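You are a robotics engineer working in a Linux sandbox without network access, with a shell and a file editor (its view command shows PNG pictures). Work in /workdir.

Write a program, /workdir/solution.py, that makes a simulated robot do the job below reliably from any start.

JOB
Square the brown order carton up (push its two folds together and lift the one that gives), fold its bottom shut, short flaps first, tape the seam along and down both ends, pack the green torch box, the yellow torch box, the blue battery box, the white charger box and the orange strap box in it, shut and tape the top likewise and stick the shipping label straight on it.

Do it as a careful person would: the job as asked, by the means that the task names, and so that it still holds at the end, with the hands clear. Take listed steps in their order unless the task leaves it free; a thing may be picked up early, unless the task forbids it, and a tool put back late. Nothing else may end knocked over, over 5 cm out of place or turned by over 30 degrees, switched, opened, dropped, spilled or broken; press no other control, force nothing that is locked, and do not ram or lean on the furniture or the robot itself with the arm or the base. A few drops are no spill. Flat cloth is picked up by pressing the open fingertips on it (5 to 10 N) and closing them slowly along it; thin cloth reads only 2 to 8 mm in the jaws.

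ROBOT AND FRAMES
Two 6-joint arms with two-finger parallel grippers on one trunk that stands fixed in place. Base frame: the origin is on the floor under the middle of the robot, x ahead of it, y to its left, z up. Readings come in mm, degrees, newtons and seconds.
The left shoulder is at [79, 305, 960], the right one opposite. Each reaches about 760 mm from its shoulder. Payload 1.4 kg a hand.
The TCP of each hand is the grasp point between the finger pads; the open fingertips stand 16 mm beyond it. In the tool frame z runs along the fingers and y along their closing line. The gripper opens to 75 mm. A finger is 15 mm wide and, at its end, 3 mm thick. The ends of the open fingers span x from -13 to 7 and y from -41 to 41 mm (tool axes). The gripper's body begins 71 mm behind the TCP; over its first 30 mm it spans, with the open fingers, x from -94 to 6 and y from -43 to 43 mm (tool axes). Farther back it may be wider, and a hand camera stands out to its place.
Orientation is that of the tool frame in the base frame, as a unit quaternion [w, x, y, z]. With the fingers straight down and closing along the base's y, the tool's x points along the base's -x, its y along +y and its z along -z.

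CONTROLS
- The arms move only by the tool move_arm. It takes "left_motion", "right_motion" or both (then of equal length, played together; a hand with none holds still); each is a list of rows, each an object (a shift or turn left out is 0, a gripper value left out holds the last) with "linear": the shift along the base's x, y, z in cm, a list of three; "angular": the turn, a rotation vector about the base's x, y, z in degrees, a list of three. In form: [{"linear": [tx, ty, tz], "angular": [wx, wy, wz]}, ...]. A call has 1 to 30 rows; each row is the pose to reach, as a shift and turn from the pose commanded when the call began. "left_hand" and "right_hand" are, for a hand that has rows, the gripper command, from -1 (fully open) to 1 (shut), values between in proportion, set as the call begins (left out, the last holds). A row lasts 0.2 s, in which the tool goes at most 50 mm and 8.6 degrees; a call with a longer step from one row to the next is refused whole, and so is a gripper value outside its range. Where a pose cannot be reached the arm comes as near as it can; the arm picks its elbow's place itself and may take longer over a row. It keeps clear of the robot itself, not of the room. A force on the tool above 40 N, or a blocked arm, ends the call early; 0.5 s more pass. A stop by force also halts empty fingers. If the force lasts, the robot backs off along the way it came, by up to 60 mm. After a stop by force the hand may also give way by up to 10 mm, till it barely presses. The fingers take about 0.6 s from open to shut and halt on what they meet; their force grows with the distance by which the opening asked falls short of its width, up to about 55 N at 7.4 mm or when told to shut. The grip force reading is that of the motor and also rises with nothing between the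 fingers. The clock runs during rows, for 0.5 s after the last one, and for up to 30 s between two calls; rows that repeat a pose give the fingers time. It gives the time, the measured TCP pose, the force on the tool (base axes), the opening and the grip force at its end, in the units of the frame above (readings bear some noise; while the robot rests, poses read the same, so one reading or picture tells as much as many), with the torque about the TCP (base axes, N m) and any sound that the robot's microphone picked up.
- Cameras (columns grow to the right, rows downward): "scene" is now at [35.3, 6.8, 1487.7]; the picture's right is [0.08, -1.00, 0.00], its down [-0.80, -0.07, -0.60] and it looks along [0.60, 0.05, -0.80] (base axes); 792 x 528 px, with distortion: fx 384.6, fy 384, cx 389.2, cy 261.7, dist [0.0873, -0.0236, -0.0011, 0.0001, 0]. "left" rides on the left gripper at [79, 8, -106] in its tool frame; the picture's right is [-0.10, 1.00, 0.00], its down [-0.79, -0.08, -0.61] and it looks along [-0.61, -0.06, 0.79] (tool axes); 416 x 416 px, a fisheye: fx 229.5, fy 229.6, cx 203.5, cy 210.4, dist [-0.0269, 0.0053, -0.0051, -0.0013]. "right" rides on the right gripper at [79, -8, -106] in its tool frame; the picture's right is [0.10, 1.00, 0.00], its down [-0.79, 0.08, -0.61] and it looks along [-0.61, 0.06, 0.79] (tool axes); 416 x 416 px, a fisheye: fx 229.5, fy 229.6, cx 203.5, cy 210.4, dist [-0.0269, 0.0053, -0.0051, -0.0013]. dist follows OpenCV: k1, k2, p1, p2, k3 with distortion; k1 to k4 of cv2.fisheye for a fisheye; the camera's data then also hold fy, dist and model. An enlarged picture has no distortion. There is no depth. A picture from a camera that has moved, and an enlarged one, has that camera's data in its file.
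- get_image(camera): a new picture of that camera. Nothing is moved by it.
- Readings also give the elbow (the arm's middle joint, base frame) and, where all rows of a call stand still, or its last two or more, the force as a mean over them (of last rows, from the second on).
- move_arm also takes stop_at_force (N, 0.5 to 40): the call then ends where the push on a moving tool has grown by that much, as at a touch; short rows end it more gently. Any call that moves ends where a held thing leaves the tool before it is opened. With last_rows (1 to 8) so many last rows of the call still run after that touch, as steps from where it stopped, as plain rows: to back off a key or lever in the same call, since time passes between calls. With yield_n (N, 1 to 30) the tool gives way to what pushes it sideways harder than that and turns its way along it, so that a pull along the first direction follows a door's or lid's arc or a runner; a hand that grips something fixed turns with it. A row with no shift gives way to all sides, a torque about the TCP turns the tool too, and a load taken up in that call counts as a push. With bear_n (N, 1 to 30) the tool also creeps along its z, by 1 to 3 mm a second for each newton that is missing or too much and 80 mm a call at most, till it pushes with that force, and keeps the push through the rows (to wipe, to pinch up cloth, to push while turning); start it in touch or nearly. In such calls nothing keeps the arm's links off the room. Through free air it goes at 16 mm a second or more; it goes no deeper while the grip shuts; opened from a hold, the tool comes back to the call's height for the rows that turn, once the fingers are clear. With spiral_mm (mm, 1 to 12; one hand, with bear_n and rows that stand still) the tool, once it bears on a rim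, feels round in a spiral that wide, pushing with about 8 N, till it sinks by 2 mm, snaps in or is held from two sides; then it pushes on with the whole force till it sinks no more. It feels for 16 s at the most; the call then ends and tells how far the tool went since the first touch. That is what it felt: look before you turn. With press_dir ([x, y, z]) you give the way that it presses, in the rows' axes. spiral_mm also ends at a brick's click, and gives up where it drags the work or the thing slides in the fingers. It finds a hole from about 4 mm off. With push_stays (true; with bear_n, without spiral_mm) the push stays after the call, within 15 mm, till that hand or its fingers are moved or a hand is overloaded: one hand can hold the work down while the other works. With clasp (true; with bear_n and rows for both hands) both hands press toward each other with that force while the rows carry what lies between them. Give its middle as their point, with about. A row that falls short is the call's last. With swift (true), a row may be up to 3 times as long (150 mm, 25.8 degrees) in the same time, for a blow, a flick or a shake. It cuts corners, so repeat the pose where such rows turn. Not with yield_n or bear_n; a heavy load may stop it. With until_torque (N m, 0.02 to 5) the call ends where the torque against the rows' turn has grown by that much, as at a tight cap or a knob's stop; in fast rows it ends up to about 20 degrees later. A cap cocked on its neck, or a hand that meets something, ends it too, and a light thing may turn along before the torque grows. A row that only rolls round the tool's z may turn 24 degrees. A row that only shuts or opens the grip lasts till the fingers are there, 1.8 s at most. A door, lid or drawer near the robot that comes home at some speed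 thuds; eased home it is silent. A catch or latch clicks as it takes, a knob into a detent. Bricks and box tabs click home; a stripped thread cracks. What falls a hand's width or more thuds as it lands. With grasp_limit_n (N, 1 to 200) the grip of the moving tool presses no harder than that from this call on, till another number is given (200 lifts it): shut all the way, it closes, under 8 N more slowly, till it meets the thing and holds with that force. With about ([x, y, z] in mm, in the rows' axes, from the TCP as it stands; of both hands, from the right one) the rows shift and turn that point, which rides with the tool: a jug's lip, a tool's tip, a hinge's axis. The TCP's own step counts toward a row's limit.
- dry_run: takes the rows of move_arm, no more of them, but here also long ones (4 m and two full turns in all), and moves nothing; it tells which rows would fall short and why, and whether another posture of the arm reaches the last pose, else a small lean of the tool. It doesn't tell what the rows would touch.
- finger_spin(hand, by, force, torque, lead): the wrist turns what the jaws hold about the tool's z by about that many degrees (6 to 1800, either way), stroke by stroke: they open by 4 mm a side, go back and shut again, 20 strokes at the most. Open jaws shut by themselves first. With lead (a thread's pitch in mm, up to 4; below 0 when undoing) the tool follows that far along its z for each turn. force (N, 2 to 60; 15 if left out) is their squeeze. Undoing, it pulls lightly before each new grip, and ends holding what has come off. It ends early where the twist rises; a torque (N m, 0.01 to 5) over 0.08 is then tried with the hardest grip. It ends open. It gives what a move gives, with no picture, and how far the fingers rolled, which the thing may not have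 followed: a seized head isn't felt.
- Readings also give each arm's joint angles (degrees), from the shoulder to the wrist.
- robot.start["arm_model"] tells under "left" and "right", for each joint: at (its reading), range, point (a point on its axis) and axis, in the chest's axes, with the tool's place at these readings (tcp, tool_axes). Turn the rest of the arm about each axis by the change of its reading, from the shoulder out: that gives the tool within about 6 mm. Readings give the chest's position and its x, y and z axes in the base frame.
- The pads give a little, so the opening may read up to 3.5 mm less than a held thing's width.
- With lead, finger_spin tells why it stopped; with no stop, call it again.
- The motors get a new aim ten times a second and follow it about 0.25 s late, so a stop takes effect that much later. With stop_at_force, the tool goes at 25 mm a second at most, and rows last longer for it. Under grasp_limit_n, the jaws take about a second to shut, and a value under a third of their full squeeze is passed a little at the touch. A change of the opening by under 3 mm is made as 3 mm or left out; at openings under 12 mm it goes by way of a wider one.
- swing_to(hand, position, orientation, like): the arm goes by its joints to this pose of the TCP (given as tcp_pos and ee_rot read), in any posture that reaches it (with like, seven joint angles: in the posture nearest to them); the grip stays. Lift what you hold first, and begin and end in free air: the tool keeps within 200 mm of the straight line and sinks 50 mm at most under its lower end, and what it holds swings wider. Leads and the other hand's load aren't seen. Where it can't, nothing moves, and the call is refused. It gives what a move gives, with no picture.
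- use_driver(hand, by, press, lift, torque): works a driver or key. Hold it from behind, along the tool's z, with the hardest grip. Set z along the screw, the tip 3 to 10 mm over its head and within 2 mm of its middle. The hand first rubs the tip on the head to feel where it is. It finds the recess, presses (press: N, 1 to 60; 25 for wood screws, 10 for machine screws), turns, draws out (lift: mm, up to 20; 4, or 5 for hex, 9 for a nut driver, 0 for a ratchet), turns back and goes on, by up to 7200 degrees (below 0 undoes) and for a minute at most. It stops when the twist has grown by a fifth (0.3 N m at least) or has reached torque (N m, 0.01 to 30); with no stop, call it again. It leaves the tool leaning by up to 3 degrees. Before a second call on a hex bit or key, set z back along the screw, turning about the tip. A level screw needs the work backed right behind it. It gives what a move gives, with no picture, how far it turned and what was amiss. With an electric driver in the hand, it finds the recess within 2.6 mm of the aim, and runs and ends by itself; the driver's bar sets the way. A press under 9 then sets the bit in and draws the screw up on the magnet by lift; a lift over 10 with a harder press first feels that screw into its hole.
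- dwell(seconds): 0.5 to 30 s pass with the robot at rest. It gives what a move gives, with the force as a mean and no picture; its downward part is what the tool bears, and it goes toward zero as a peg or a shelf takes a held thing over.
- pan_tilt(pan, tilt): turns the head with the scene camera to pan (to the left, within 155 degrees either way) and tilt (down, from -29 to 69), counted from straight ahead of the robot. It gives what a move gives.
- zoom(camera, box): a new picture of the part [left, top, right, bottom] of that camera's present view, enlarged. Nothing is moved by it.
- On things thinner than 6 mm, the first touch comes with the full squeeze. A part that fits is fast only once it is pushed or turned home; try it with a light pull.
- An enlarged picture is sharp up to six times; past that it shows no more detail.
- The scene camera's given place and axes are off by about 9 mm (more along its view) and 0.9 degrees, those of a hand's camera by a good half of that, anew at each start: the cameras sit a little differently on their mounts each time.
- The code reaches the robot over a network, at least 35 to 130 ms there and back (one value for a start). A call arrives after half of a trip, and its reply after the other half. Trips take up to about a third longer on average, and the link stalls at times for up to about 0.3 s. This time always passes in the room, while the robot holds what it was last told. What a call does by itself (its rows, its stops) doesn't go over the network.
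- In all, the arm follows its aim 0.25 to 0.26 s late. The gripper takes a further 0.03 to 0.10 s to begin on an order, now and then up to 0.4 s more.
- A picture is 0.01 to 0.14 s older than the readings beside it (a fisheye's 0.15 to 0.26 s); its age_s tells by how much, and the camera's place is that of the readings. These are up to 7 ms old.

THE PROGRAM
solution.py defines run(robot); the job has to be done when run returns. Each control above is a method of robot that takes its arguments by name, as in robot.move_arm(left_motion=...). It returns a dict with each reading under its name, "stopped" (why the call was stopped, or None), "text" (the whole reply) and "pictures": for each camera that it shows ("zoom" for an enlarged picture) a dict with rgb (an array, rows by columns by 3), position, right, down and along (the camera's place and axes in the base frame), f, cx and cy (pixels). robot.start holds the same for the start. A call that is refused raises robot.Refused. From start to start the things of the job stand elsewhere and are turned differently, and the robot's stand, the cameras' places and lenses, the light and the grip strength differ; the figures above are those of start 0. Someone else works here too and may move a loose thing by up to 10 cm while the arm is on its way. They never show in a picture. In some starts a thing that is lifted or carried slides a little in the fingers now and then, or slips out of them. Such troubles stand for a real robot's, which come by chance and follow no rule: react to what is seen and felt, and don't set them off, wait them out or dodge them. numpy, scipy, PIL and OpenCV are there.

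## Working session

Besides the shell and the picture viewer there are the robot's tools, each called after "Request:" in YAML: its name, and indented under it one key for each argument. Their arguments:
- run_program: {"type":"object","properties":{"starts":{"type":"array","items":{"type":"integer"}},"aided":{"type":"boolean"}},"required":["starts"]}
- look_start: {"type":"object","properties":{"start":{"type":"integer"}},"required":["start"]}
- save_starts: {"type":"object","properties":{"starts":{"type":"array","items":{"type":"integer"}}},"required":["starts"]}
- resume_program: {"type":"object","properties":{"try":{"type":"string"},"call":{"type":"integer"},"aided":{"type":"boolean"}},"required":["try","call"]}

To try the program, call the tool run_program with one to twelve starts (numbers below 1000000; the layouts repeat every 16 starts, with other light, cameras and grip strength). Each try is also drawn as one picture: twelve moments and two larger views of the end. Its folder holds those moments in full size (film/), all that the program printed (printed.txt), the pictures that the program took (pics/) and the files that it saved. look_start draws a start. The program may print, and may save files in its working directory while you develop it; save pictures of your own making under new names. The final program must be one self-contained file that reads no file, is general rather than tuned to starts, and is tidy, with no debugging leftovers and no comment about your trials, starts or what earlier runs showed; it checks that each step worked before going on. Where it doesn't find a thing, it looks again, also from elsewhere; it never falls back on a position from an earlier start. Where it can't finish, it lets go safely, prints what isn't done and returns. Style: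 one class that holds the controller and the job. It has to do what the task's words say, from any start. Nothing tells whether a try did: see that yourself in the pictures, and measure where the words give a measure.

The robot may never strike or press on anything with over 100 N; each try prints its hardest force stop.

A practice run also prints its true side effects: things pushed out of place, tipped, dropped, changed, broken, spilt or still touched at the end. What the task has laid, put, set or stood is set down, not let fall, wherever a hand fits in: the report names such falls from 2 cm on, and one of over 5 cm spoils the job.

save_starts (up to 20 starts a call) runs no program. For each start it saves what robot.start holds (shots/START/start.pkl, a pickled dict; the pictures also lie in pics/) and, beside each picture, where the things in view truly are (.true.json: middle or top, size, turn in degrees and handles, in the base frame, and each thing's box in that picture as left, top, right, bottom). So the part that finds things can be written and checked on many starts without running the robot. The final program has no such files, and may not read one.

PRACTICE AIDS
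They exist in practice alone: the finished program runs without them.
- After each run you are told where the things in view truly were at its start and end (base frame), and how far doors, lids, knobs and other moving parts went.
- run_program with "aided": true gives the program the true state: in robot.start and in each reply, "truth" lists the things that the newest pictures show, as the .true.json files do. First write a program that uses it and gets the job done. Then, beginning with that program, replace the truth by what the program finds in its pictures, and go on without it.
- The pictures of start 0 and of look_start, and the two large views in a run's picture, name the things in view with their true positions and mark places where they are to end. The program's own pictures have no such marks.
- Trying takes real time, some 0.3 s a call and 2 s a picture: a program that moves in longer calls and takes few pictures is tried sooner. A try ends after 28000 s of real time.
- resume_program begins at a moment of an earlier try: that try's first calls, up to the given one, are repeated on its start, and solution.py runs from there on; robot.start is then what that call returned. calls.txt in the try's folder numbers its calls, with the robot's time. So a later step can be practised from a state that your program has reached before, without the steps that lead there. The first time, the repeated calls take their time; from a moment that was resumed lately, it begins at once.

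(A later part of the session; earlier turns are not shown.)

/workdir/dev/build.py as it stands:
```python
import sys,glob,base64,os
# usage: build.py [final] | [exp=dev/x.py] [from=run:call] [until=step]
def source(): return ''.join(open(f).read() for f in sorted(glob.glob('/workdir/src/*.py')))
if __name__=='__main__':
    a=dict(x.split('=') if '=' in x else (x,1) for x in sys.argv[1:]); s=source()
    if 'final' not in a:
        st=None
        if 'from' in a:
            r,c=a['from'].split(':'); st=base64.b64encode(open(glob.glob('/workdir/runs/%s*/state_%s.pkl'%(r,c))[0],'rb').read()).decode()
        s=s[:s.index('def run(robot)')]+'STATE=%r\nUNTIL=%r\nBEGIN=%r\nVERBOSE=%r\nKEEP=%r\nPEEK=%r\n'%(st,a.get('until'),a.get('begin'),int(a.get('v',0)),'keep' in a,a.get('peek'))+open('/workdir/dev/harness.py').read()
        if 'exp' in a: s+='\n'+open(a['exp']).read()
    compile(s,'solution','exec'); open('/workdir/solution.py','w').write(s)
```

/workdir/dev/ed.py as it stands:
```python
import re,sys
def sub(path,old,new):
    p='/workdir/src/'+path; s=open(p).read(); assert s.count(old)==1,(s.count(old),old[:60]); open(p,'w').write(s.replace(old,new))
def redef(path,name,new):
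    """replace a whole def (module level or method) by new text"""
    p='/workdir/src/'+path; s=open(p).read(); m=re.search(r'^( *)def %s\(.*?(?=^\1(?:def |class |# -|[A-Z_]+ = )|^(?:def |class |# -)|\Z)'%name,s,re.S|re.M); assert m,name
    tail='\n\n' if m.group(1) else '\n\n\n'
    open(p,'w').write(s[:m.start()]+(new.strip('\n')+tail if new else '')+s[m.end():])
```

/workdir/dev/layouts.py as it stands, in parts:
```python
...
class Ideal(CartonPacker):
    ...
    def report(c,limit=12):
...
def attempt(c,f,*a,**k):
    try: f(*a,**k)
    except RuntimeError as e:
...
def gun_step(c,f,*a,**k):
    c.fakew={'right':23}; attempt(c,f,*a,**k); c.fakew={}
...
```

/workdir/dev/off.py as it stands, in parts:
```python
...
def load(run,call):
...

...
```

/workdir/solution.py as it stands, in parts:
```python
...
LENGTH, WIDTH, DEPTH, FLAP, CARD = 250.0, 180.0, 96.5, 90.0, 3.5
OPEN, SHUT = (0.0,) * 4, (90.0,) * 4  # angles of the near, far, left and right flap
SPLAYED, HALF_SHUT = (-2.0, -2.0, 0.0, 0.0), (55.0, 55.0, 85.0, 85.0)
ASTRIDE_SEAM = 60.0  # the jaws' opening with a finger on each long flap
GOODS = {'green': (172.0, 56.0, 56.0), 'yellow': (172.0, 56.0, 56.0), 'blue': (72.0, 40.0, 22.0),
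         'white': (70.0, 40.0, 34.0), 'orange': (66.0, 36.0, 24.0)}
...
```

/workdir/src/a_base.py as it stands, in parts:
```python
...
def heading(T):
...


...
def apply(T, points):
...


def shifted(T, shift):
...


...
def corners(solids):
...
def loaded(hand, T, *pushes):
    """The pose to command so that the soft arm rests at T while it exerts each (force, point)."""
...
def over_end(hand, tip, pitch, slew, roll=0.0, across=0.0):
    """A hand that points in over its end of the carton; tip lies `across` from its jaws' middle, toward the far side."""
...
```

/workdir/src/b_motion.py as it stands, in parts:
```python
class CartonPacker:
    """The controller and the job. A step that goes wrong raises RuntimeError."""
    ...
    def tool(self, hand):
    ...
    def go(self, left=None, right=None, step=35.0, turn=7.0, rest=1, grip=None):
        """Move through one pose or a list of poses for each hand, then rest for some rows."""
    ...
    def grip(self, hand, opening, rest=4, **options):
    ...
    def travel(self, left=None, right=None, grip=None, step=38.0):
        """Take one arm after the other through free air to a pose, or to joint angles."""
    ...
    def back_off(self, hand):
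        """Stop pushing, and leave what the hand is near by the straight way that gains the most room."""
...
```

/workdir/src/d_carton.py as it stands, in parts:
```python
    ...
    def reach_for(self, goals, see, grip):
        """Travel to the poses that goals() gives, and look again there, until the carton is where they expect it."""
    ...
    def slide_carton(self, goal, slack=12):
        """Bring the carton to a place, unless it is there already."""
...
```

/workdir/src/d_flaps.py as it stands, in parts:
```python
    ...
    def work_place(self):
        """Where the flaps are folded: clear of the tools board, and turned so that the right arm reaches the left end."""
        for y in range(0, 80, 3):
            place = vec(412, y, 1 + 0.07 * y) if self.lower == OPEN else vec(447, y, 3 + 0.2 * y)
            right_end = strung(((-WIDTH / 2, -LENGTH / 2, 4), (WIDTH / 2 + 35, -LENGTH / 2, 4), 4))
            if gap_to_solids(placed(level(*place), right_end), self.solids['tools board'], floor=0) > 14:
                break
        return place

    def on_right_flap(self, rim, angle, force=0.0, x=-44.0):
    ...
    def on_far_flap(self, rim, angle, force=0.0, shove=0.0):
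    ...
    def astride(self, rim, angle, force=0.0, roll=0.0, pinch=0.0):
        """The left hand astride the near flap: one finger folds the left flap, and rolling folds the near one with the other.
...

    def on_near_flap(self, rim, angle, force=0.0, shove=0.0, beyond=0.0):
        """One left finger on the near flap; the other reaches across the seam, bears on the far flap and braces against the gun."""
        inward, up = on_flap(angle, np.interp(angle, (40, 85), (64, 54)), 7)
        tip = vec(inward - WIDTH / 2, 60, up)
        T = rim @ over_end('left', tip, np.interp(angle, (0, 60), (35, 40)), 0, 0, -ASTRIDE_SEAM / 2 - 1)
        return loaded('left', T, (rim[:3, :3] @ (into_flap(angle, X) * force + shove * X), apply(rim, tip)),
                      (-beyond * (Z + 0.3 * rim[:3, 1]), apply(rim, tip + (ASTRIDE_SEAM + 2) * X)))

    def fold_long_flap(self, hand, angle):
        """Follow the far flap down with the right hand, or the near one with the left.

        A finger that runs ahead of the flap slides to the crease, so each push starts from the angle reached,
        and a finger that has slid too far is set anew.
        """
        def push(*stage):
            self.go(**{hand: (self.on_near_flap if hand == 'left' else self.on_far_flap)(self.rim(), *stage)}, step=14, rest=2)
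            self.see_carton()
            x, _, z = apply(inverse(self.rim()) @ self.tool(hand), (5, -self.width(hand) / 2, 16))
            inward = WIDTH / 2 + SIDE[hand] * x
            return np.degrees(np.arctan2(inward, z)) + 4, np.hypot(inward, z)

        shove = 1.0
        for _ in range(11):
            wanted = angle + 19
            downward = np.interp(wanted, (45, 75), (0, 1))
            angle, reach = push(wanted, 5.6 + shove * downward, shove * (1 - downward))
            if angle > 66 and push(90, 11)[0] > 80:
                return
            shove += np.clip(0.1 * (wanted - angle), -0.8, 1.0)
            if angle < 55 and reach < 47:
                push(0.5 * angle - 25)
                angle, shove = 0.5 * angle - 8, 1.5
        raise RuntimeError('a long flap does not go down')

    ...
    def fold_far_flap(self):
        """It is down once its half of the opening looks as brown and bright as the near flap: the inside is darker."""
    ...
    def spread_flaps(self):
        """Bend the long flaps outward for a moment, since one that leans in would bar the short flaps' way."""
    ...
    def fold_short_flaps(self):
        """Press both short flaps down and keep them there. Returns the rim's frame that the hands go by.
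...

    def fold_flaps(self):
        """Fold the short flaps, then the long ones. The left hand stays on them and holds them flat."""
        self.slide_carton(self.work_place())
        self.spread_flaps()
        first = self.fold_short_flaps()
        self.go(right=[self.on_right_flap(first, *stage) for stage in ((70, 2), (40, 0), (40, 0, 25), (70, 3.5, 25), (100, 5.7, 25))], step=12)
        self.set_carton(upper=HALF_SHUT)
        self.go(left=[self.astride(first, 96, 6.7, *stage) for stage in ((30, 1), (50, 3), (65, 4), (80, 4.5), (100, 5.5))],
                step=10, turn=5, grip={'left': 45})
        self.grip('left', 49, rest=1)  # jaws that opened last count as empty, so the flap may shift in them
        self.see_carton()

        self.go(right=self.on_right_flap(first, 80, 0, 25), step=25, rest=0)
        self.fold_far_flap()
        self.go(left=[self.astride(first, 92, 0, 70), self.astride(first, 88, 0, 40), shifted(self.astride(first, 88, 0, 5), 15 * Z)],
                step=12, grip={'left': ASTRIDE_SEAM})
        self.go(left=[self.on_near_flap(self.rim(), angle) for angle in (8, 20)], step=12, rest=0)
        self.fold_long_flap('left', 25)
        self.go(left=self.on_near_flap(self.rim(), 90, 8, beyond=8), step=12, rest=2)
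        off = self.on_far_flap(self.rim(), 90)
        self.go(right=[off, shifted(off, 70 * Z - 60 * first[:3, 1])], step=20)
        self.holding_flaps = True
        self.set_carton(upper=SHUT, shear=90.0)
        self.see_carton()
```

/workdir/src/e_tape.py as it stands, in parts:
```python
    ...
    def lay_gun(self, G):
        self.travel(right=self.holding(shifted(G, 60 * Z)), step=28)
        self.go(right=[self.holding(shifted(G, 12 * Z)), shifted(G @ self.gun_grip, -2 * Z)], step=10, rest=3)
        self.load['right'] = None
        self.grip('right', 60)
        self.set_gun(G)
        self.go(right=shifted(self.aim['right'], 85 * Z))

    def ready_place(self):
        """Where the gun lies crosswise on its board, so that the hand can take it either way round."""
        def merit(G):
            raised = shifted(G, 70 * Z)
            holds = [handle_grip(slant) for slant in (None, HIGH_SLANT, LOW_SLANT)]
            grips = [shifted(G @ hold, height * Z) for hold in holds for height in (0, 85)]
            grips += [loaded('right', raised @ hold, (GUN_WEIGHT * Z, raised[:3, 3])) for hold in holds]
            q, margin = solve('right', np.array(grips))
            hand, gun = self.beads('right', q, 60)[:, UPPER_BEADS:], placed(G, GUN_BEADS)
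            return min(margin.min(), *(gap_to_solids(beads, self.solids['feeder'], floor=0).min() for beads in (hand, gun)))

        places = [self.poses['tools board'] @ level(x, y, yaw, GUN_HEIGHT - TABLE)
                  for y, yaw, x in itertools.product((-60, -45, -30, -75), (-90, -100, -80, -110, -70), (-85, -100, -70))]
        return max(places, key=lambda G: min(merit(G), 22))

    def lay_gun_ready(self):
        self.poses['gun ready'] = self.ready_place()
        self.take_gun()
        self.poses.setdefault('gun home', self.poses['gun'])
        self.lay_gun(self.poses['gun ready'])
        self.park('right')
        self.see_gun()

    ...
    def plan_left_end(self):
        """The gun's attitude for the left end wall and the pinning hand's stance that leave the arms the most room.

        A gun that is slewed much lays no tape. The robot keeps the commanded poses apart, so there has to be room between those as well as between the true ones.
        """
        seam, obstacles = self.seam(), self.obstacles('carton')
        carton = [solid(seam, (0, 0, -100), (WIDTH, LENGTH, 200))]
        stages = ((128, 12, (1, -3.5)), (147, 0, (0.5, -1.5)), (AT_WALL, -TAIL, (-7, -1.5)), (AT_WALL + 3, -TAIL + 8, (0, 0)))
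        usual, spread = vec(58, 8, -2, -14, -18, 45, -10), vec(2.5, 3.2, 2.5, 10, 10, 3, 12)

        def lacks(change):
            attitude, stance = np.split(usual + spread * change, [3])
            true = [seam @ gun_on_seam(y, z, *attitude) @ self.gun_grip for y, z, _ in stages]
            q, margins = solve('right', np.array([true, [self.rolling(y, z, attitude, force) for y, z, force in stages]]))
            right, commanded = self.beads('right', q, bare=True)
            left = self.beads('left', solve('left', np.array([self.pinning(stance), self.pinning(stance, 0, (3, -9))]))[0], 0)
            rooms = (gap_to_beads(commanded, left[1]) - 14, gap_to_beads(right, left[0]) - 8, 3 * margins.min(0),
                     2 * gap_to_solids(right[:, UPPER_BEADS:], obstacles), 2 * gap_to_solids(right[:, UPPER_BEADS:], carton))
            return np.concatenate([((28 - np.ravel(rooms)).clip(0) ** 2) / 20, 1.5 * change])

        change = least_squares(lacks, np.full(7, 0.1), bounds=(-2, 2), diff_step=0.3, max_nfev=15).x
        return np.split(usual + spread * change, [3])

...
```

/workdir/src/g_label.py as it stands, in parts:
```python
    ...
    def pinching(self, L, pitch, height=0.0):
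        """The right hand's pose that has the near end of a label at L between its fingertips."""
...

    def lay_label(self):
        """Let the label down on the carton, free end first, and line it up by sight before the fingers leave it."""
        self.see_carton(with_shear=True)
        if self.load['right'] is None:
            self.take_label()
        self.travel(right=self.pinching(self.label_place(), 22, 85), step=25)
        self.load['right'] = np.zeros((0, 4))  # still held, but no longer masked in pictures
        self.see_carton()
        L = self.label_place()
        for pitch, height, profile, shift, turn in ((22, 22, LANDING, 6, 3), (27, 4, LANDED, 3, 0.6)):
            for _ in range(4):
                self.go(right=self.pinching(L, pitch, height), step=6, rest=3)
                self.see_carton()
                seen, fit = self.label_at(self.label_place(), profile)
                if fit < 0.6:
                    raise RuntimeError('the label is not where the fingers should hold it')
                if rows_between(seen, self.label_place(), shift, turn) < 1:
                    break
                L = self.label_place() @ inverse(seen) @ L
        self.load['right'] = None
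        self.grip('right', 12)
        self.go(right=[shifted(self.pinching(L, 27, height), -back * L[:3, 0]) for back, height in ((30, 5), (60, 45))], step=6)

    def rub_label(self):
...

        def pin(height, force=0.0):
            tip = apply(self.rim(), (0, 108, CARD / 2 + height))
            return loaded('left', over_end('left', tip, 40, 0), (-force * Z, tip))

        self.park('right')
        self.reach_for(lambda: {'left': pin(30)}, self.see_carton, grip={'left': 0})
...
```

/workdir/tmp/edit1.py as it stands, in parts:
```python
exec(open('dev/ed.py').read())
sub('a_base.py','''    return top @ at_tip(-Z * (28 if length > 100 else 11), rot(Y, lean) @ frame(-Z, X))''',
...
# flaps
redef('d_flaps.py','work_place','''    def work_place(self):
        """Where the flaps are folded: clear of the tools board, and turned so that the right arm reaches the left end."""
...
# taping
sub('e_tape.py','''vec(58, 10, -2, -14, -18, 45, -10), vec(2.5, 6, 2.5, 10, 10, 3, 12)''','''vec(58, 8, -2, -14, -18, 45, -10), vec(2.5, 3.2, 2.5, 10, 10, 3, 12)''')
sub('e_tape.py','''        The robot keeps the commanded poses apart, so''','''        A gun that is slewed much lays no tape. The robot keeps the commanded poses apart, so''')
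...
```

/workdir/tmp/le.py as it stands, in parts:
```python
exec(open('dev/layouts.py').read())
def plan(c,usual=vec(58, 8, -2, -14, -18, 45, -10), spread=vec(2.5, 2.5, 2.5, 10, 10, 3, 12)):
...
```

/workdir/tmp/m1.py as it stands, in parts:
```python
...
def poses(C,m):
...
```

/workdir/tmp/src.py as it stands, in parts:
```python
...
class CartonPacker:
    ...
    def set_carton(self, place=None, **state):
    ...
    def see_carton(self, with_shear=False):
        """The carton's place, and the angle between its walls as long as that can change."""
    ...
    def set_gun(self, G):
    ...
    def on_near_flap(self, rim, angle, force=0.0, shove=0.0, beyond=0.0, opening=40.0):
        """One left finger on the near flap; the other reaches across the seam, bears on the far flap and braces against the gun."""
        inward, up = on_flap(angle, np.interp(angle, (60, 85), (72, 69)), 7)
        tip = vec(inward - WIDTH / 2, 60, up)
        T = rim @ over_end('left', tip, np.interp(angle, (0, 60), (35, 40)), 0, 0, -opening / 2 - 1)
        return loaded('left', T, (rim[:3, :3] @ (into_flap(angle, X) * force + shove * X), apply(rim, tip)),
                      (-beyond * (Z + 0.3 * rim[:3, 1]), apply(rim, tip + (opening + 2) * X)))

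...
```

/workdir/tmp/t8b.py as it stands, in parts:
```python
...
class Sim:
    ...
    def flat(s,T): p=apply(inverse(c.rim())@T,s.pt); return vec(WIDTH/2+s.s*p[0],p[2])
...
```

```bash
cd /workdir; cat > tmp/edit2.py <<'EOF'
exec(open('dev/ed.py').read())
sub('e_tape.py','''        A gun that is slewed much lays no tape. The robot keeps the commanded poses apart, so there has to be room between those as well as between the true ones.''',
'''        A gun that is slewed much lays no tape. The robot keeps the commanded poses apart,
        so there has to be room between those as well as between the true ones.''')
sub('d_flaps.py','''        """One left finger on the near flap; the other reaches across the seam, bears on the far flap and braces against the gun."""
''','''        """One left finger on the near flap. With open jaws, the other reaches across the seam and bears on the far flap."""
''')
sub('d_flaps.py','''0, 0, -ASTRIDE_SEAM / 2 - 1)''','''0, 0, -opening / 2 - 1)''')
sub('d_flaps.py','''    def on_near_flap(self, rim, angle, force=0.0, shove=0.0, beyond=0.0):''','''    def on_near_flap(self, rim, angle, force=0.0, shove=0.0, beyond=0.0, opening=ASTRIDE_SEAM):''')
sub('d_flaps.py','''            self.go(**{hand: (self.on_near_flap if hand == 'left' else self.on_far_flap)(self.rim(), *stage)}, step=14, rest=2)
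''','''            self.go(**{hand: on_it(self.rim(), *stage)}, step=14, rest=2)
''')
sub('d_flaps.py','''        shove = 1.0
        for _ in range(11):''','''        on_it = functools.partial(self.on_near_flap, opening=self.opening[hand]) if hand == 'left' else self.on_far_flap
        shove = 1.0
        for _ in range(11):''')
redef('d_flaps.py','fold_flaps','''    def fold_from_open(self):
        """Fold the short flaps, the near flap half over them, and the far flap, on which the right hand stays."""
        self.spread_flaps()
        rim = self.fold_short_flaps()
        self.go(right=[self.on_right_flap(rim, *stage) for stage in ((70, 2), (40, 0), (40, 0, 25), (70, 3.5, 25), (100, 5.7, 25))], step=12)
        self.set_carton(upper=HALF_SHUT)
        try:
            self.go(left=[self.astride(rim, 96, 6.7, *stage) for stage in ((30, 1), (50, 3), (65, 4), (80, 4.5), (100, 5.5))],
                    step=10, turn=5, grip={'left': 45})
            self.grip('left', 49, rest=1)  # jaws that opened last count as empty, so the flap may shift in them
            self.see_carton()
            self.go(right=self.on_right_flap(rim, 80, 0, 25), step=25, rest=0)
            self.fold_far_flap()
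        except RuntimeError:
            self.back_off('right')
            raise
        finally:
            self.go(left=[self.astride(rim, 92, 0, 70), self.astride(rim, 88, 0, 40), shifted(self.astride(rim, 88, 0, 5), 15 * Z)],
                    step=12, grip={'left': ASTRIDE_SEAM})

    def fold_from_half_shut(self):
        """The same where the near flap keeps the short flaps down already."""
        def start():
            rim = self.rim()
            return {'left': shifted(self.on_near_flap(rim, 0, opening=0), 50 * Z),
                    'right': shifted(self.on_far_flap(rim, -20), rim[:3, :3] @ (-96, -165, 0))}

        self.reach_for(start, self.see_carton, grip={'left': 0, 'right': 0})
        self.go(left=[self.on_near_flap(self.rim(), angle, opening=0) for angle in (0, 20)], step=12, rest=0)
        self.fold_long_flap('left', 25)
        self.fold_far_flap()
        self.go(left=[self.on_near_flap(self.rim(), angle, opening=0) for angle in (70, 45, 20, 8)], step=15, rest=0)

    def fold_flaps(self):
        """Fold the short flaps, then the long ones. The left hand stays on them and holds them flat."""
        self.see_carton()
        self.slide_carton(self.work_place())
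        if self.upper == HALF_SHUT:
            self.fold_from_half_shut()
        else:
            self.fold_from_open()
        self.go(left=[self.on_near_flap(self.rim(), angle) for angle in (8, 20)], step=12, rest=0, grip={'left': ASTRIDE_SEAM})
        self.fold_long_flap('left', 25)
        self.go(left=self.on_near_flap(self.rim(), 90, 8, beyond=8), step=12, rest=2)
        off = self.on_far_flap(self.rim(), 90)
        self.go(right=[off, shifted(off, 70 * Z - 60 * self.rim()[:3, 1])], step=20)
        self.holding_flaps = True
        self.set_carton(upper=SHUT, shear=90.0)
        self.see_carton()
''')
sub('g_label.py','''    def lay_label(self):
        """Let the label down on the carton, free end first, and line it up by sight before the fingers leave it."""
''','''    def pressing_top(self, x, y, height, force=0.0):
        """The left hand with its shut fingers on the shut carton."""
        tip = apply(self.rim(), (x, y, CARD / 2 + height))
        return loaded('left', over_end('left', tip, 40, 0), (-force * Z, tip))

    def lay_label(self):
        """Let the label down on the carton, free end first, line it up by sight and press that end on before the fingers leave it."""
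''')
sub('g_label.py','''        self.load['right'] = None
        self.grip('right', 12)
        self.go(right=[shifted(self.pinching(L, 27, height), -back * L[:3, 0]) for back, height in ((30, 5), (60, 45))], step=6)
''','''        self.travel(left=self.pressing_top(-45, 30, 35), grip={'left': 0})
        self.go(left=[self.pressing_top(-45, 30, 0, force) for force in (0, 9)], step=7, rest=3)
        self.load['right'] = None
        self.grip('right', 12)
        self.go(right=[shifted(self.pinching(L, 27, height), -back * L[:3, 0]) for back, height in ((30, 5), (60, 45))], step=6)
        self.go(left=[self.pressing_top(-45, 30, height) for height in (0, 35)], step=10)
''')
sub('g_label.py','''        def pin(height, force=0.0):
            tip = apply(self.rim(), (0, 108, CARD / 2 + height))
            return loaded('left', over_end('left', tip, 40, 0), (-force * Z, tip))

''','''        pin = functools.partial(self.pressing_top, 0, 108)
''')
EOF
python3 tmp/edit2.py; cat > tmp/t5.py <<'EOF'
exec(open('dev/layouts.py').read())
_p=CartonPacker.plan_left_end
def pf(c):
    a=_p(c); c.info=(a[0].round(),); return a
CartonPacker.plan_left_end=pf
Ideal.fold_far_flap=lambda c:(c.go(right=[shifted(c.tool('right'),8*Z),*[shifted(c.on_far_flap(c.rim(),-20),c.rim()[:3,:3]@s) for s in ((-96, -165, 0), (0, -110, 22), (0, 0, 24), (0, 0, 6))]]),c.fold_long_flap('right',0))
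def one(s):
    out=[]
    for lower in (OPEN,SHUT):
        c=Ideal(s); c.poses['gun ready']=c.ready_place(); c.set_gun(c.ready_place()); c.lying=False; c.shear=90.; c.lower=lower; c.set_carton(c.work_place()); c.info=(); wp=c.place
        if lower==SHUT:
            for k in GOODS: del c.solids[k]
        if os.environ.get('HALF'): c.set_carton(upper=HALF_SHUT)
        attempt(c,c.fold_flaps); r=c.report(); c.skip=('gun','tools board')
        c.set_carton(c.place+((28,0,4) if lower==OPEN else (8,6,-1.5)))
        gun_step(c,c.tape_seam)
        out.append(' '.join(map(str,(s,wp,*c.info,r,'|',c.report(10)))))
    return '\n'.join(out)
from multiprocessing import Pool
for o in Pool(2).imap(one,[int(a) for a in sys.argv[1:]] or range(16)): print(o,flush=True)
EOF
time python3 tmp/t5.py 2 10 11 8 15 5 | cut -c1-330; HALF=1 python3 tmp/t5.py 2 0 | cut -c1-300
```

```text
2 [412.    51.     4.57] [57. 11. -2.]  | tape_seam:1707: arms=3; tape_left_end:1659: arms=1; tape_left_end:1666: arms=-6; tape_left_end:1667: arms=-3; tape_seam:1711: ik=0
2 [447.   63.   15.6] [55. 11.  1.] travel:1118: ik=0; fold_short_flaps:1395: ik=0; fold_from_open:1417: ik=0; <lambda>:6: ik=1; push:1323: ik=1; fold_flaps:1458: ik=1 | tape_seam:1707: arms=4; tape_left_end:1659: arms=-6; tape_left_end:1666: arms=-11; tape_left_end:1667: arms=-9; tape_left_end:1668: ik=4 arms=4; tape_seam:1711:
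10 [412.   30.    3.1] [58.  9. -2.]  | tape_along:1651: arms=10; tape_seam:1697: arms=10; tape_seam:1707: arms=5; tape_left_end:1659: arms=4; tape_left_end:1666: arms=-14; tape_left_end:1667: arms=-12; tape_seam:1711: ik=0
10 [447.   42.   11.4] [55. 12.  0.] travel:1118: ik=0; fold_short_flaps:1395: ik=1; <lambda>:6: ik=1 | tape_seam:1707: arms=3; tape_left_end:1659: arms=2; tape_left_end:1666: arms=-4; tape_left_end:1667: arms=-1; tape_left_end:1668: arms=7; tape_seam:1711: ik=0
11 [412.   0.   1.] [60.  5. -3.] travel:1118: ik=0; fold_short_flaps:1395: ik=2 | take_gun:1487: feeder=8; tape_along:1651: arms=9; tape_seam:1697: arms=10; tape_seam:1707: arms=8; tape_left_end:1666: arms=-19; tape_left_end:1667: arms=-17; tape_seam:1711: ik=1; lay_gun:1496: feeder=4
11 [447.   0.   3.] [55. 12. -4.] travel:1118: ik=2; fold_short_flaps:1395: ik=5 | take_gun:1487: feeder=9; tape_along:1651: arms=8; tape_seam:1697: arms=9; tape_left_end:1666: arms=-18; tape_left_end:1667: arms=-15; tape_left_end:1668: arms=4; tape_seam:1711: ik=3; lay_gun:1496: feeder=5
8 [412.   0.   1.] [60.  5. -3.] travel:1118: ik=0; fold_short_flaps:1395: ik=2 | tape_along:1651: arms=9; tape_seam:1697: arms=10; tape_seam:1707: arms=8; tape_left_end:1666: arms=-19; tape_left_end:1667: arms=-17; tape_seam:1711: ik=1
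8 [447.   0.   3.] [55. 12. -4.] travel:1118: ik=2; fold_short_flaps:1395: ik=5 | tape_along:1651: arms=8; tape_seam:1697: arms=9; tape_left_end:1666: arms=-18; tape_left_end:1667: arms=-15; tape_left_end:1668: arms=4; tape_seam:1711: ik=3
15 [412.   0.   1.] [60.  5. -3.] travel:1118: ik=0; fold_short_flaps:1395: ik=2 | take_gun:1487: feeder=8; tape_along:1651: arms=9; tape_seam:1697: arms=10; tape_seam:1707: arms=8; tape_left_end:1666: arms=-19; tape_left_end:1667: arms=-17; tape_seam:1711: ik=1; travel:1495: feeder=9; lay_gun:1496: feeder=4
15 [447.   0.   3.] [55. 12. -4.] travel:1118: ik=2; fold_short_flaps:1395: ik=5 | take_gun:1487: feeder=8; tape_along:1651: arms=8; tape_seam:1697: arms=9; tape_left_end:1666: arms=-18; tape_left_end:1667: arms=-15; tape_left_end:1668: arms=4; tape_seam:1711: ik=3; lay_gun:1496: feeder=5
5 [412.   0.   1.] [60.  5. -3.] travel:1118: ik=0; fold_short_flaps:1395: ik=2 | tape_along:1651: arms=9; tape_seam:1697: arms=10; tape_seam:1707: arms=8; tape_left_end:1666: arms=-19; tape_left_end:1667: arms=-17; tape_seam:1711: ik=1
5 [447.   0.   3.] [55. 12. -4.] travel:1118: ik=2; fold_short_flaps:1395: ik=5 | tape_along:1651: arms=8; tape_seam:1697: arms=9; tape_left_end:1666: arms=-18; tape_left_end:1667: arms=-15; tape_left_end:1668: arms=4; tape_seam:1711: ik=3
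2 [412.    51.     4.57] [57. 11. -2.]  | tape_seam:1707: arms=3; tape_left_end:1659: arms=1; tape_left_end:1666: arms=-6; tape_left_end:1667: arms=-3; tape_seam:1711: ik=0
2 [447.   63.   15.6] [55. 11.  1.] push:1323: ik=1; <lambda>:6: ik=1; fold_flaps:1458: ik=1 | tape_seam:1707: arms=4; tape_left_end:1659: arms=-6; tape_left_end:1666: arms=-11; tape_left_end:1667: arms=-9; tape_left_end:1668: ik=4 arms=4; tape_seam:1711: ik=0
0 [412.   0.   1.] [60.  5. -3.]  | tape_along:1651: arms=9; tape_seam:1697: arms=10; tape_seam:1707: arms=8; tape_left_end:1666: arms=-19; tape_left_end:1667: arms=-17; tape_seam:1711: ik=1
0 [447.   0.   3.] [55. 12. -4.]  | tape_along:1651: arms=8; tape_seam:1697: arms=9; tape_left_end:1666: arms=-18; tape_left_end:1667: arms=-15; tape_left_end:1668: arms=4; tape_seam:1711: ik=3
real	0m46.738s
user	1m27.168s
sys	0m3.314s
```

```bash
cd /workdir; cat > tmp/b.py <<'EOF'
exec(open('dev/layouts.py').read())
for s in range(16):
    c=Ideal(s); B=c.poses['tools board']; k=np.vstack(corners(c.solids['tools board']))[::2,:2]; k=k[k[:,1].argsort()][2:]
    c.lower=OPEN; a=c.work_place(); c.lower=SHUT
    print(s,round(heading(B)),k.round().tolist(),a,c.work_place())
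EOF
python3 tmp/b.py
```

```text
0 -2 [[743.0, -220.0], [403.0, -208.0]] [412.   0.   1.] [447.   0.   3.]
1 5 [[290.0, -176.0], [629.0, -147.0]] [412.   0.   1.] [447.   0.   3.]
2 -5 [[690.0, -127.0], [352.0, -97.0]] [412.    51.     4.57] [447.   63.   15.6]
3 0 [[390.0, -205.0], [730.0, -205.0]] [412.   0.   1.] [447.   0.   3.]
4 -7 [[681.0, -290.0], [344.0, -249.0]] [412.   0.   1.] [447.   0.   3.]
5 0 [[340.0, -205.0], [680.0, -205.0]] [412.   0.   1.] [447.   0.   3.]
6 -3 [[633.0, -269.0], [293.0, -251.0]] [412.   0.   1.] [447.   0.   3.]
7 -5 [[681.0, -226.0], [343.0, -196.0]] [412.   0.   1.] [447.   0.   3.]
8 0 [[235.0, -158.0], [575.0, -158.0]] [412.   0.   1.] [447.   0.   3.]
9 7 [[230.0, -237.0], [567.0, -196.0]] [412.   0.   1.] [447.   0.   3.]
10 -1 [[740.0, -121.0], [400.0, -115.0]] [412.   30.    3.1] [447.   42.   11.4]
11 -6 [[689.0, -188.0], [351.0, -153.0]] [412.   0.   1.] [447.   0.   3.]
12 -2 [[641.0, -263.0], [301.0, -251.0]] [412.   0.   1.] [447.   0.   3.]
13 -1 [[737.0, -217.0], [397.0, -211.0]] [412.   0.   1.] [447.   0.   3.]
14 9 [[285.0, -302.0], [621.0, -249.0]] [412.   0.   1.] [447.   0.   3.]
15 3 [[248.0, -177.0], [587.0, -159.0]] [412.   0.   1.] [447.   0.   3.]
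```

```bash
cd /workdir; sed -i "s/vec(447, y, 3 + 0.2 \* y)/vec(447, y, 3 + 0.15 * y)/; s/self.solids\['tools board'\], floor=0) > 14:/self.solids['tools board'], floor=0) > 8:/" src/d_flaps.py; python3 tmp/b.py | sed -n '3p;11p'; python3 tmp/t5.py 2 10 | cut -c1-200; python3 tmp/t6.py 2>&1 | tail -18 | cut -c1-220; python3 dev/build.py
```

```text
2 -5 [[690.0, -127.0], [352.0, -97.0]] [412.    45.     4.15] [447.   54.   11.1]
10 -1 [[740.0, -121.0], [400.0, -115.0]] [412.    24.     2.68] [447.   30.    7.5]
2 [412.    45.     4.15] [58. 10. -2.]  | tape_seam:1707: arms=3; tape_left_end:1659: arms=2; tape_left_end:1666: arms=-11; tape_left_end:1667: arms=-9; tape_seam:1711: ik=0
2 [447.   54.   11.1] [54. 14. -1.] travel:1118: ik=2; fold_short_flaps:1395: ik=4; <lambda>:6: ik=1 | tape_seam:1707: arms=-2; tape_left_end:1659: arms=-1; tape_left_end:1666: arms=-4; tape_left_end:
10 [412.    24.     2.68] [59.  8. -2.] travel:1118: ik=4 | tape_along:1651: arms=10; tape_seam:1697: arms=10; tape_seam:1707: arms=6; tape_left_end:1659: arms=6; tape_left_end:1666: arms=-14; tape_le
10 [447.   30.    7.5] [54. 13. -2.] travel:1118: ik=2; fold_short_flaps:1395: ik=4 | tape_along:1651: arms=10; tape_seam:1707: arms=6; tape_left_end:1659: arms=7; tape_left_end:1666: arms=-6; tape_le
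    result = (True, func(*args, **kwds))
                    ~~~~^^^^^^^^^^^^^^^
  File "/workdir/tmp/t6.py", line 16, in one
    attempt(c,c.pack); c.worst={k:{a:b for a,b in w.items() if a=='ik' or not k.startswith(('desc','close_on'))} for k,w in c.worst.items()}
              ^^^^^^
AttributeError: 'Ideal' object has no attribute 'pack'. Did you mean: 'park'?
"""

The above exception was the direct cause of the following exception:

Traceback (most recent call last):
  File "/workdir/tmp/t6.py", line 19, in <module>
    for o in Pool(2).imap(one,[int(a) for a in sys.argv[1:]] or range(16)): print(o,flush=True)
             ~~~~~~~~~~~~^^^^^^^^^^^^^^^^^^^^^^^^^^^^^^^^^^^^^^^^^^^^^^^^^
AttributeError: 'Ideal' object has no attribute 'pack'
```

```bash
cd /workdir; sed -i 's/attempt(c,c.pack)/attempt(c,lambda:[c.pack_box(k) for k in GOODS])/' tmp/t6.py; time python3 tmp/t6.py 2>&1 | tail -18 | cut -c1-250
```

```text
0 70.0 draw y 31/31,draw g 35/35,g 0/20,y 0/0,b 0/0,w 0/0,o 0/0 9s take_box:1811: white=-3; travel:1846: ik=5
1 70.0 g 0/0,y 0/5,draw b 75/75,b 0/9,draw w 75/75,w 0/6,draw o 145/145,o 0/6 9s take_box:1811: ik=5; travel:1846: ik=4; travel:1770: ik=5; draw_nearer:1771: order board=-8; draw_nearer:1772: order board=-10; draw_nearer:1773: order board=-2
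2 70.0 g 0/0,y 0/0,b 0/3,w 0/6,draw o 55/55,o 0/9 8s draw_nearer:1772: order board=-7
3 70.0 g 0/14,y -7/0,b 0/0,w 0/0,o 0/0 7s 
4 70.0 draw y 119/119,draw g 115/115,g 0/20,y 0/0,b 0/6,w 0/9,o 0/0 8s travel:1770: ik=5; draw_nearer:1771: ik=4; draw_nearer:1772: ik=4 white=-6 yellow=-27; draw_nearer:1773: yellow=-18; take_box:1811: blue=-8 white=-16 orange=-10
5 70.0 g 0/10,y 0/0,b 0/0,w 0/0,o 0/0 7s 
6 70.0 g 0/0,y 0/0,b 0/0,w 0/0,o 0/0 7s 
7 70.0 g 0/0,y 0/14,draw b 115/115,b 0/6,draw w 115/115,w 0/9,draw o 185/185,o 0/6 8s draw_nearer:1771: order board=-15; draw_nearer:1772: order board=-22; draw_nearer:1773: order board=-2
8 70.0 g -7/20,y -7/0,b 0/0,w 0/0,o 0/0 8s take_box:1811: ik=5
9 70.0 g 7/0,y 0/0,b 0/0,w 0/0,o 0/0 7s 
10 70.0 g 0/0,y 7/5,b 0/12,draw w 75/75,w 7/12,draw o 65/65,o 7/12 8s draw_nearer:1772: order board=-10
11 70.0 draw y 23/23,draw g 35/35,g 14/14,y 14/0,b 0/0,draw o 61/61,draw w 95/95,w 14/0,o 0/0 10s travel:1770: ik=4; draw_nearer:1772: order board=-1; take_box:1811: ik=5
12 70.0 g 0/0,y 0/0,b 0/0,w 0/0,o 0/0 9s 
13 70.0 g -14/20,y 7/14,b 7/3,w 0/0,o 0/0 8s travel:1803: ik=4; descend:740: ik=4; descend:743: ik=4; close_on:1788: ik=4; take_box:1811: ik=4
14 70.0 g 0/5,y 0/0,b 0/0,w 0/0,o 0/0 9s travel:1846: ik=5
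15 70.0 g 0/10,y 0/0,b 0/0,w 0/0,o 0/0 7s 
real	1m4.845s
user	2m1.724s
sys	0m5.629s
```

Request:
run_program:
  starts: [48,49,50,51,52,53,55,56,58,59,62,63]
  aided: true

```text
start 48: the program ran to its end; ended at 1121 s after 567 calls; force stops 0; side effects: none; picture: runs/138_start48/film.png
truly, at the start (base frame, mm): green torch box middle [663.0, 458.0, 776.0], turned -79.0 degrees; brown order carton inside top [474.0, 135.0, 833.0], turned -100.0 degrees; yellow torch box middle [575.0, 441.0, 776.0], turned -79.0 degrees; blue battery box middle [486.0, 476.0, 759.0], turned -79.0 degrees; white charger box middle [506.0, 374.0, 765.0], turned -79.0 degrees; orange strap box middle [427.0, 412.0, 760.0], turned -79.0 degrees; shipping label middle [631.0, -421.0, 823.0], turned -92.0 degrees; brown order carton back bottom flap middle [393.0, -33.0, 752.0], turned to 0.0 degrees (shut 90.0, open 0.0); brown order carton right bottom flap middle [391.0, -68.0, 745.0], turned to -0.0 degrees (shut 90.0, open 0.0); brown order carton back wall middle [485.0, -49.0, 752.0], turned to 178.0 degrees (shut 90.0, open 0.0); brown order carton front bottom flap middle [423.0, 144.0, 742.0], turned to 0.0 degrees (shut 90.0, open 0.0); brown order carton left bottom flap middle [433.0, 178.0, 749.0], turned to 0.0 degrees (shut 90.0, open 0.0); brown order carton left wall middle [522.0, 163.0, 749.0], turned to 2.0 degrees (shut 90.0, open 0.0); brown order carton back top flap middle [578.0, -65.0, 752.0], turned to 0.0 degrees (shut 90.0, open 0.0); brown order carton front top flap middle [608.0, 112.0, 742.0], turned to 0.0 degrees (shut 90.0, open 0.0); brown order carton left top flap middle [610.0, 148.0, 749.0], turned to 0.0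 degrees (shut 90.0, open 0.0)
truly, at the end (base frame, mm): brown order carton middle [546.0, 6.0, 790.0], turned -87.0 degrees; green torch box middle [517.0, -3.0, 775.0], turned 92.0 degrees; brown order carton inside top [455.0, 2.0, 748.0], turned -87.0 degrees; yellow torch box middle [393.0, -1.0, 775.0], turned 93.0 degrees; blue battery box middle [456.0, -48.0, 758.0], turned 91.0 degrees; white charger box middle [453.0, 43.0, 764.0], turned 93.0 degrees; orange strap box middle [455.0, -49.0, 781.0], turned 93.0 degrees; shipping label middle [412.0, 0.0, 840.0], turned 2.0 degrees
truly, parts that move: brown order carton back bottom flap turns from 90 (shut) to 0 (open) degrees: 0 at the start, -15.2 to 90.3 on the way, 90 at the end; brown order carton right bottom flap turns from 90 (shut) to 0 (open) degrees: -0 at the start, -0 to 104.5 on the way, 89.7 at the end; brown order carton back wall turns from 90 (shut) to 0 (open) degrees: 178 at the start, 45 to 178 on the way, 89.8 at the end; brown order carton front bottom flap turns from 90 (shut) to 0 (open) degrees: 0 at the start, -11.6 to 90.3 on the way, 90 at the end; brown order carton left bottom flap turns from 90 (shut) to 0 (open) degrees: 0 at the start, 0 to 101.2 on the way, 89.7 at the end; brown order carton left wall turns from 90 (shut) to 0 (open) degrees: 2 at the start, 2 to 135 on the way, 90.2 at the end; brown order carton back top flap turns from 90 (shut) to 0 (open) degrees: 0 at the start, -12.2 to 90.3 on the way, 90.3 at the end; brown order carton front top flap turns from 90 (shut) to 0 (open) degrees: 0 at the start, -14.4 to 90.3 on the way, 89.9 at the end
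#229 ! take_box:1811<pack_box:1887 ['stopped in row 6 (left hand): the held thing left the tool; the commanded pose is now the measured one']
#231 Trouble ('stopped in row 6 (left hand): the held thing left the tool; the commanded pose is now the measured one') take_box:1811<pack_box:1887
Trouble in trying to pack the green box: stopped in row 6 (left hand): the held thing left the tool; the commanded pose is now the measured one
#244 ! take_box:1811<pack_box:1887 ['stopped in row 6 (left hand): the held thing left the tool; the commanded pose is now the measured one']
#246 Trouble ('stopped in row 6 (left hand): the held thing left the tool; the commanded pose is now the measured one') take_box:1811<pack_box:1887
Trouble in trying to pack the green box: stopped in row 6 (left hand): the held thing left the tool; the commanded pose is now the measured one
#320 moved? blue True
The carton is packed, taped and labelled.
#565 END step 18 t=1118 cpu=70

start 49: the program ran to its end; ended at 464 s after 281 calls; force stops 0; side effects: none; picture: runs/138_start49/film.png
truly, at the start (base frame, mm): brown order carton middle [391.0, 179.0, 742.0], turned -83.0 degrees; green torch box middle [487.0, 437.0, 776.0], turned 117.0 degrees; brown order carton inside top [349.0, 174.0, 833.0], turned -83.0 degrees; yellow torch box middle [568.0, 477.0, 776.0], turned 117.0 degrees; blue battery box middle [662.0, 467.0, 759.0], turned 117.0 degrees; white charger box middle [616.0, 560.0, 765.0], turned 117.0 degrees; orange strap box middle [702.0, 544.0, 760.0], turned 117.0 degrees; shipping label middle [542.0, -360.0, 823.0], turned -85.0 degrees; brown order carton back bottom flap middle [321.0, -12.0, 752.0], turned to 0.0 degrees (shut 90.0,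 open 0.0); brown order carton back wall middle [414.0, 1.0, 752.0], turned to 178.0 degrees (shut 90.0, open 0.0); brown order carton front bottom flap middle [298.0, 167.0, 742.0], turned to 0.0 degrees (shut 90.0, open 0.0); brown order carton left bottom flap middle [297.0, 202.0, 749.0], turned to 0.0 degrees (shut 90.0, open 0.0); brown order carton left wall middle [387.0, 214.0, 749.0], turned to 2.0 degrees (shut 90.0, open 0.0); brown order carton back top flap middle [507.0, 13.0, 752.0], turned to 0.0 degrees (shut 90.0, open 0.0); brown order carton front top flap middle [484.0, 191.0, 742.0], turned to 0.0 degrees (shut 90.0, open 0.0); red tape gun middle [462.0, -212.0, 777.0], turned 5.0 degrees
truly, at the end (base frame, mm): brown order carton middle [438.0, 112.0, 879.0], turned -128.0 degrees; green torch box middle [487.0, 437.0, 776.0], turned 117.0 degrees; brown order carton inside top [510.0, 56.0, 921.0], turned -128.0 degrees; yellow torch box middle [568.0, 477.0, 776.0], turned 117.0 degrees; blue battery box middle [662.0, 467.0, 759.0], turned 117.0 degrees; white charger box middle [616.0, 560.0, 765.0], turned 117.0 degrees; orange strap box middle [702.0, 544.0, 760.0], turned 117.0 degrees; shipping label middle [542.0, -360.0, 823.0], turned -85.0 degrees; red tape gun middle [391.0, -361.0, 777.0], turned -95.0 degrees
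truly, parts that move: brown order carton back bottom flap turns from 90 (shut) to 0 (open) degrees: 0 at the start, -27.8 to 0 on the way, -10.2 at the end; brown order carton back wall turns from 90 (shut) to 0 (open) degrees: 178 at the start, 45 to 178 on the way, 97 at the end; brown order carton front bottom flap turns from 90 (shut) to 0 (open) degrees: 0 at the start, -12.5 to 1.6 on the way, -1 at the end; brown order carton left bottom flap turns from 90 (shut) to 0 (open) degrees: 0 at the start, 0 to 47.4 on the way, 25.6 at the end; brown order carton left wall turns from 90 (shut) to 0 (open) degrees: 2 at the start, 2 to 135 on the way, 90.8 at the end; brown order carton back top flap turns from 90 (shut) to 0 (open) degrees: 0 at the start, -0.1 to 4.1 on the way, 4.1 at the end; brown order carton front top flap turns from 90 (shut) to 0 (open) degrees: 0 at the start, -0.3 to 1.9 on the way, 0.1 at the end; brown order carton left top flap turns from 90 (shut) to 0 (open) degrees: 0 at the start, -4 to 0 on the way, -1.2 at the end
#149 Trouble ('the carton is not to be seen') locate:936<see_carton:972<push:1324<fold_long_flap:1334<fold_far_flap:1355<fold_from_open:1425<fold_flaps:1453
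Trouble in trying to fold the bottom shut: the carton is not to be seen
#191 Trouble ('a long flap does not go down') fold_long_flap:1341<fold_from_half_shut:1442<fold_flaps:1451
Trouble in trying to fold the bottom shut: a long flap does not go down
#233 Trouble ('a long flap does not go down') fold_long_flap:1341<fold_from_half_shut:1442<fold_flaps:1451
Trouble in trying to fold the bottom shut: a long flap does not go down
#275 Trouble ('a long flap does not go down') fold_long_flap:1341<fold_from_half_shut:1442<fold_flaps:1451
Trouble in trying to fold the bottom shut: a long flap does not go down
Not done: fold the bottom shut; tape the bottom; tip it over; stand it upright; pack the green box; pack the yellow box; pack the blue box; pack the white box; pack the orange box; fold the top shut; tape the top; put the tape gun back; lay the label on the carton; rub the label down
#279 END step 4 t=461 cpu=43

start 50: the program ran to its end; ended at 1198 s after 581 calls; force stops 0; side effects: none; picture: runs/138_start50/film.png
truly, at the start (base frame, mm): green torch box middle [382.0, 493.0, 776.0], turned 100.0 degrees; brown order carton inside top [408.0, 226.0, 833.0], turned -80.0 degrees; yellow torch box middle [471.0, 509.0, 776.0], turned 100.0 degrees; blue battery box middle [559.0, 473.0, 759.0], turned 100.0 degrees; white charger box middle [540.0, 575.0, 765.0], turned 100.0 degrees; orange strap box middle [618.0, 536.0, 760.0], turned 100.0 degrees; shipping label middle [568.0, -322.0, 823.0], turned -95.0 degrees; brown order carton back bottom flap middle [388.0, 40.0, 752.0], turned to 0.0 degrees (shut 90.0, open 0.0); brown order carton back wall middle [480.0, 56.0, 752.0], turned to 178.0 degrees (shut 90.0, open 0.0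); brown order carton front bottom flap middle [357.0, 217.0, 742.0], turned to 0.0 degrees (shut 90.0, open 0.0); brown order carton left bottom flap middle [354.0, 253.0, 749.0], turned to 0.0 degrees (shut 90.0, open 0.0); brown order carton left wall middle [443.0, 268.0, 749.0], turned to 2.0 degrees (shut 90.0, open 0.0); brown order carton back top flap middle [573.0, 72.0, 752.0], turned to 0.0 degrees (shut 90.0, open 0.0); red tape gun middle [515.0, -161.0, 777.0], turned -5.0 degrees; brown order carton front top flap middle [542.0, 250.0, 742.0], turned to 0.0 degrees (shut 90.0, open 0.0); order board middle [500.0, 515.0, 744.0], turned 100.0 degrees
truly, at the end (base frame, mm): brown order carton middle [545.0, 68.0, 790.0], turned -80.0 degrees; green torch box middle [516.0, 64.0, 775.0], turned 100.0 degrees; brown order carton inside top [455.0, 53.0, 748.0], turned -80.0 degrees; yellow torch box middle [393.0, 46.0, 775.0], turned 100.0 degrees; blue battery box middle [461.0, 13.0, 758.0], turned 98.0 degrees; white charger box middle [447.0, 100.0, 764.0], turned 100.0 degrees; orange strap box middle [461.0, 9.0, 781.0], turned 100.0 degrees; shipping label middle [568.0, -322.0, 823.0], turned -95.0 degrees
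truly, parts that move: brown order carton back bottom flap turns from 90 (shut) to 0 (open) degrees: 0 at the start, -13.8 to 90.3 on the way, 90 at the end; brown order carton back wall turns from 90 (shut) to 0 (open) degrees: 178 at the start, 45 to 178 on the way, 88.7 at the end; brown order carton front bottom flap turns from 90 (shut) to 0 (open) degrees: 0 at the start, -12.3 to 90.3 on the way, 90 at the end; brown order carton left bottom flap turns from 90 (shut) to 0 (open) degrees: 0 at the start, 0 to 104.7 on the way, 89.7 at the end; brown order carton left wall turns from 90 (shut) to 0 (open) degrees: 2 at the start, 2 to 135 on the way, 91.3 at the end; brown order carton back top flap turns from 90 (shut) to 0 (open) degrees: 0 at the start, -11.2 to 89.9 on the way, 89.7 at the end; brown order carton front top flap turns from 90 (shut) to 0 (open) degrees: 0 at the start, -14.2 to 90.3 on the way, 90.1 at the end; brown order carton left top flap turns from 90 (shut) to 0 (open) degrees: 0 at the start, 0 to 99 on the way, 89.9 at the end
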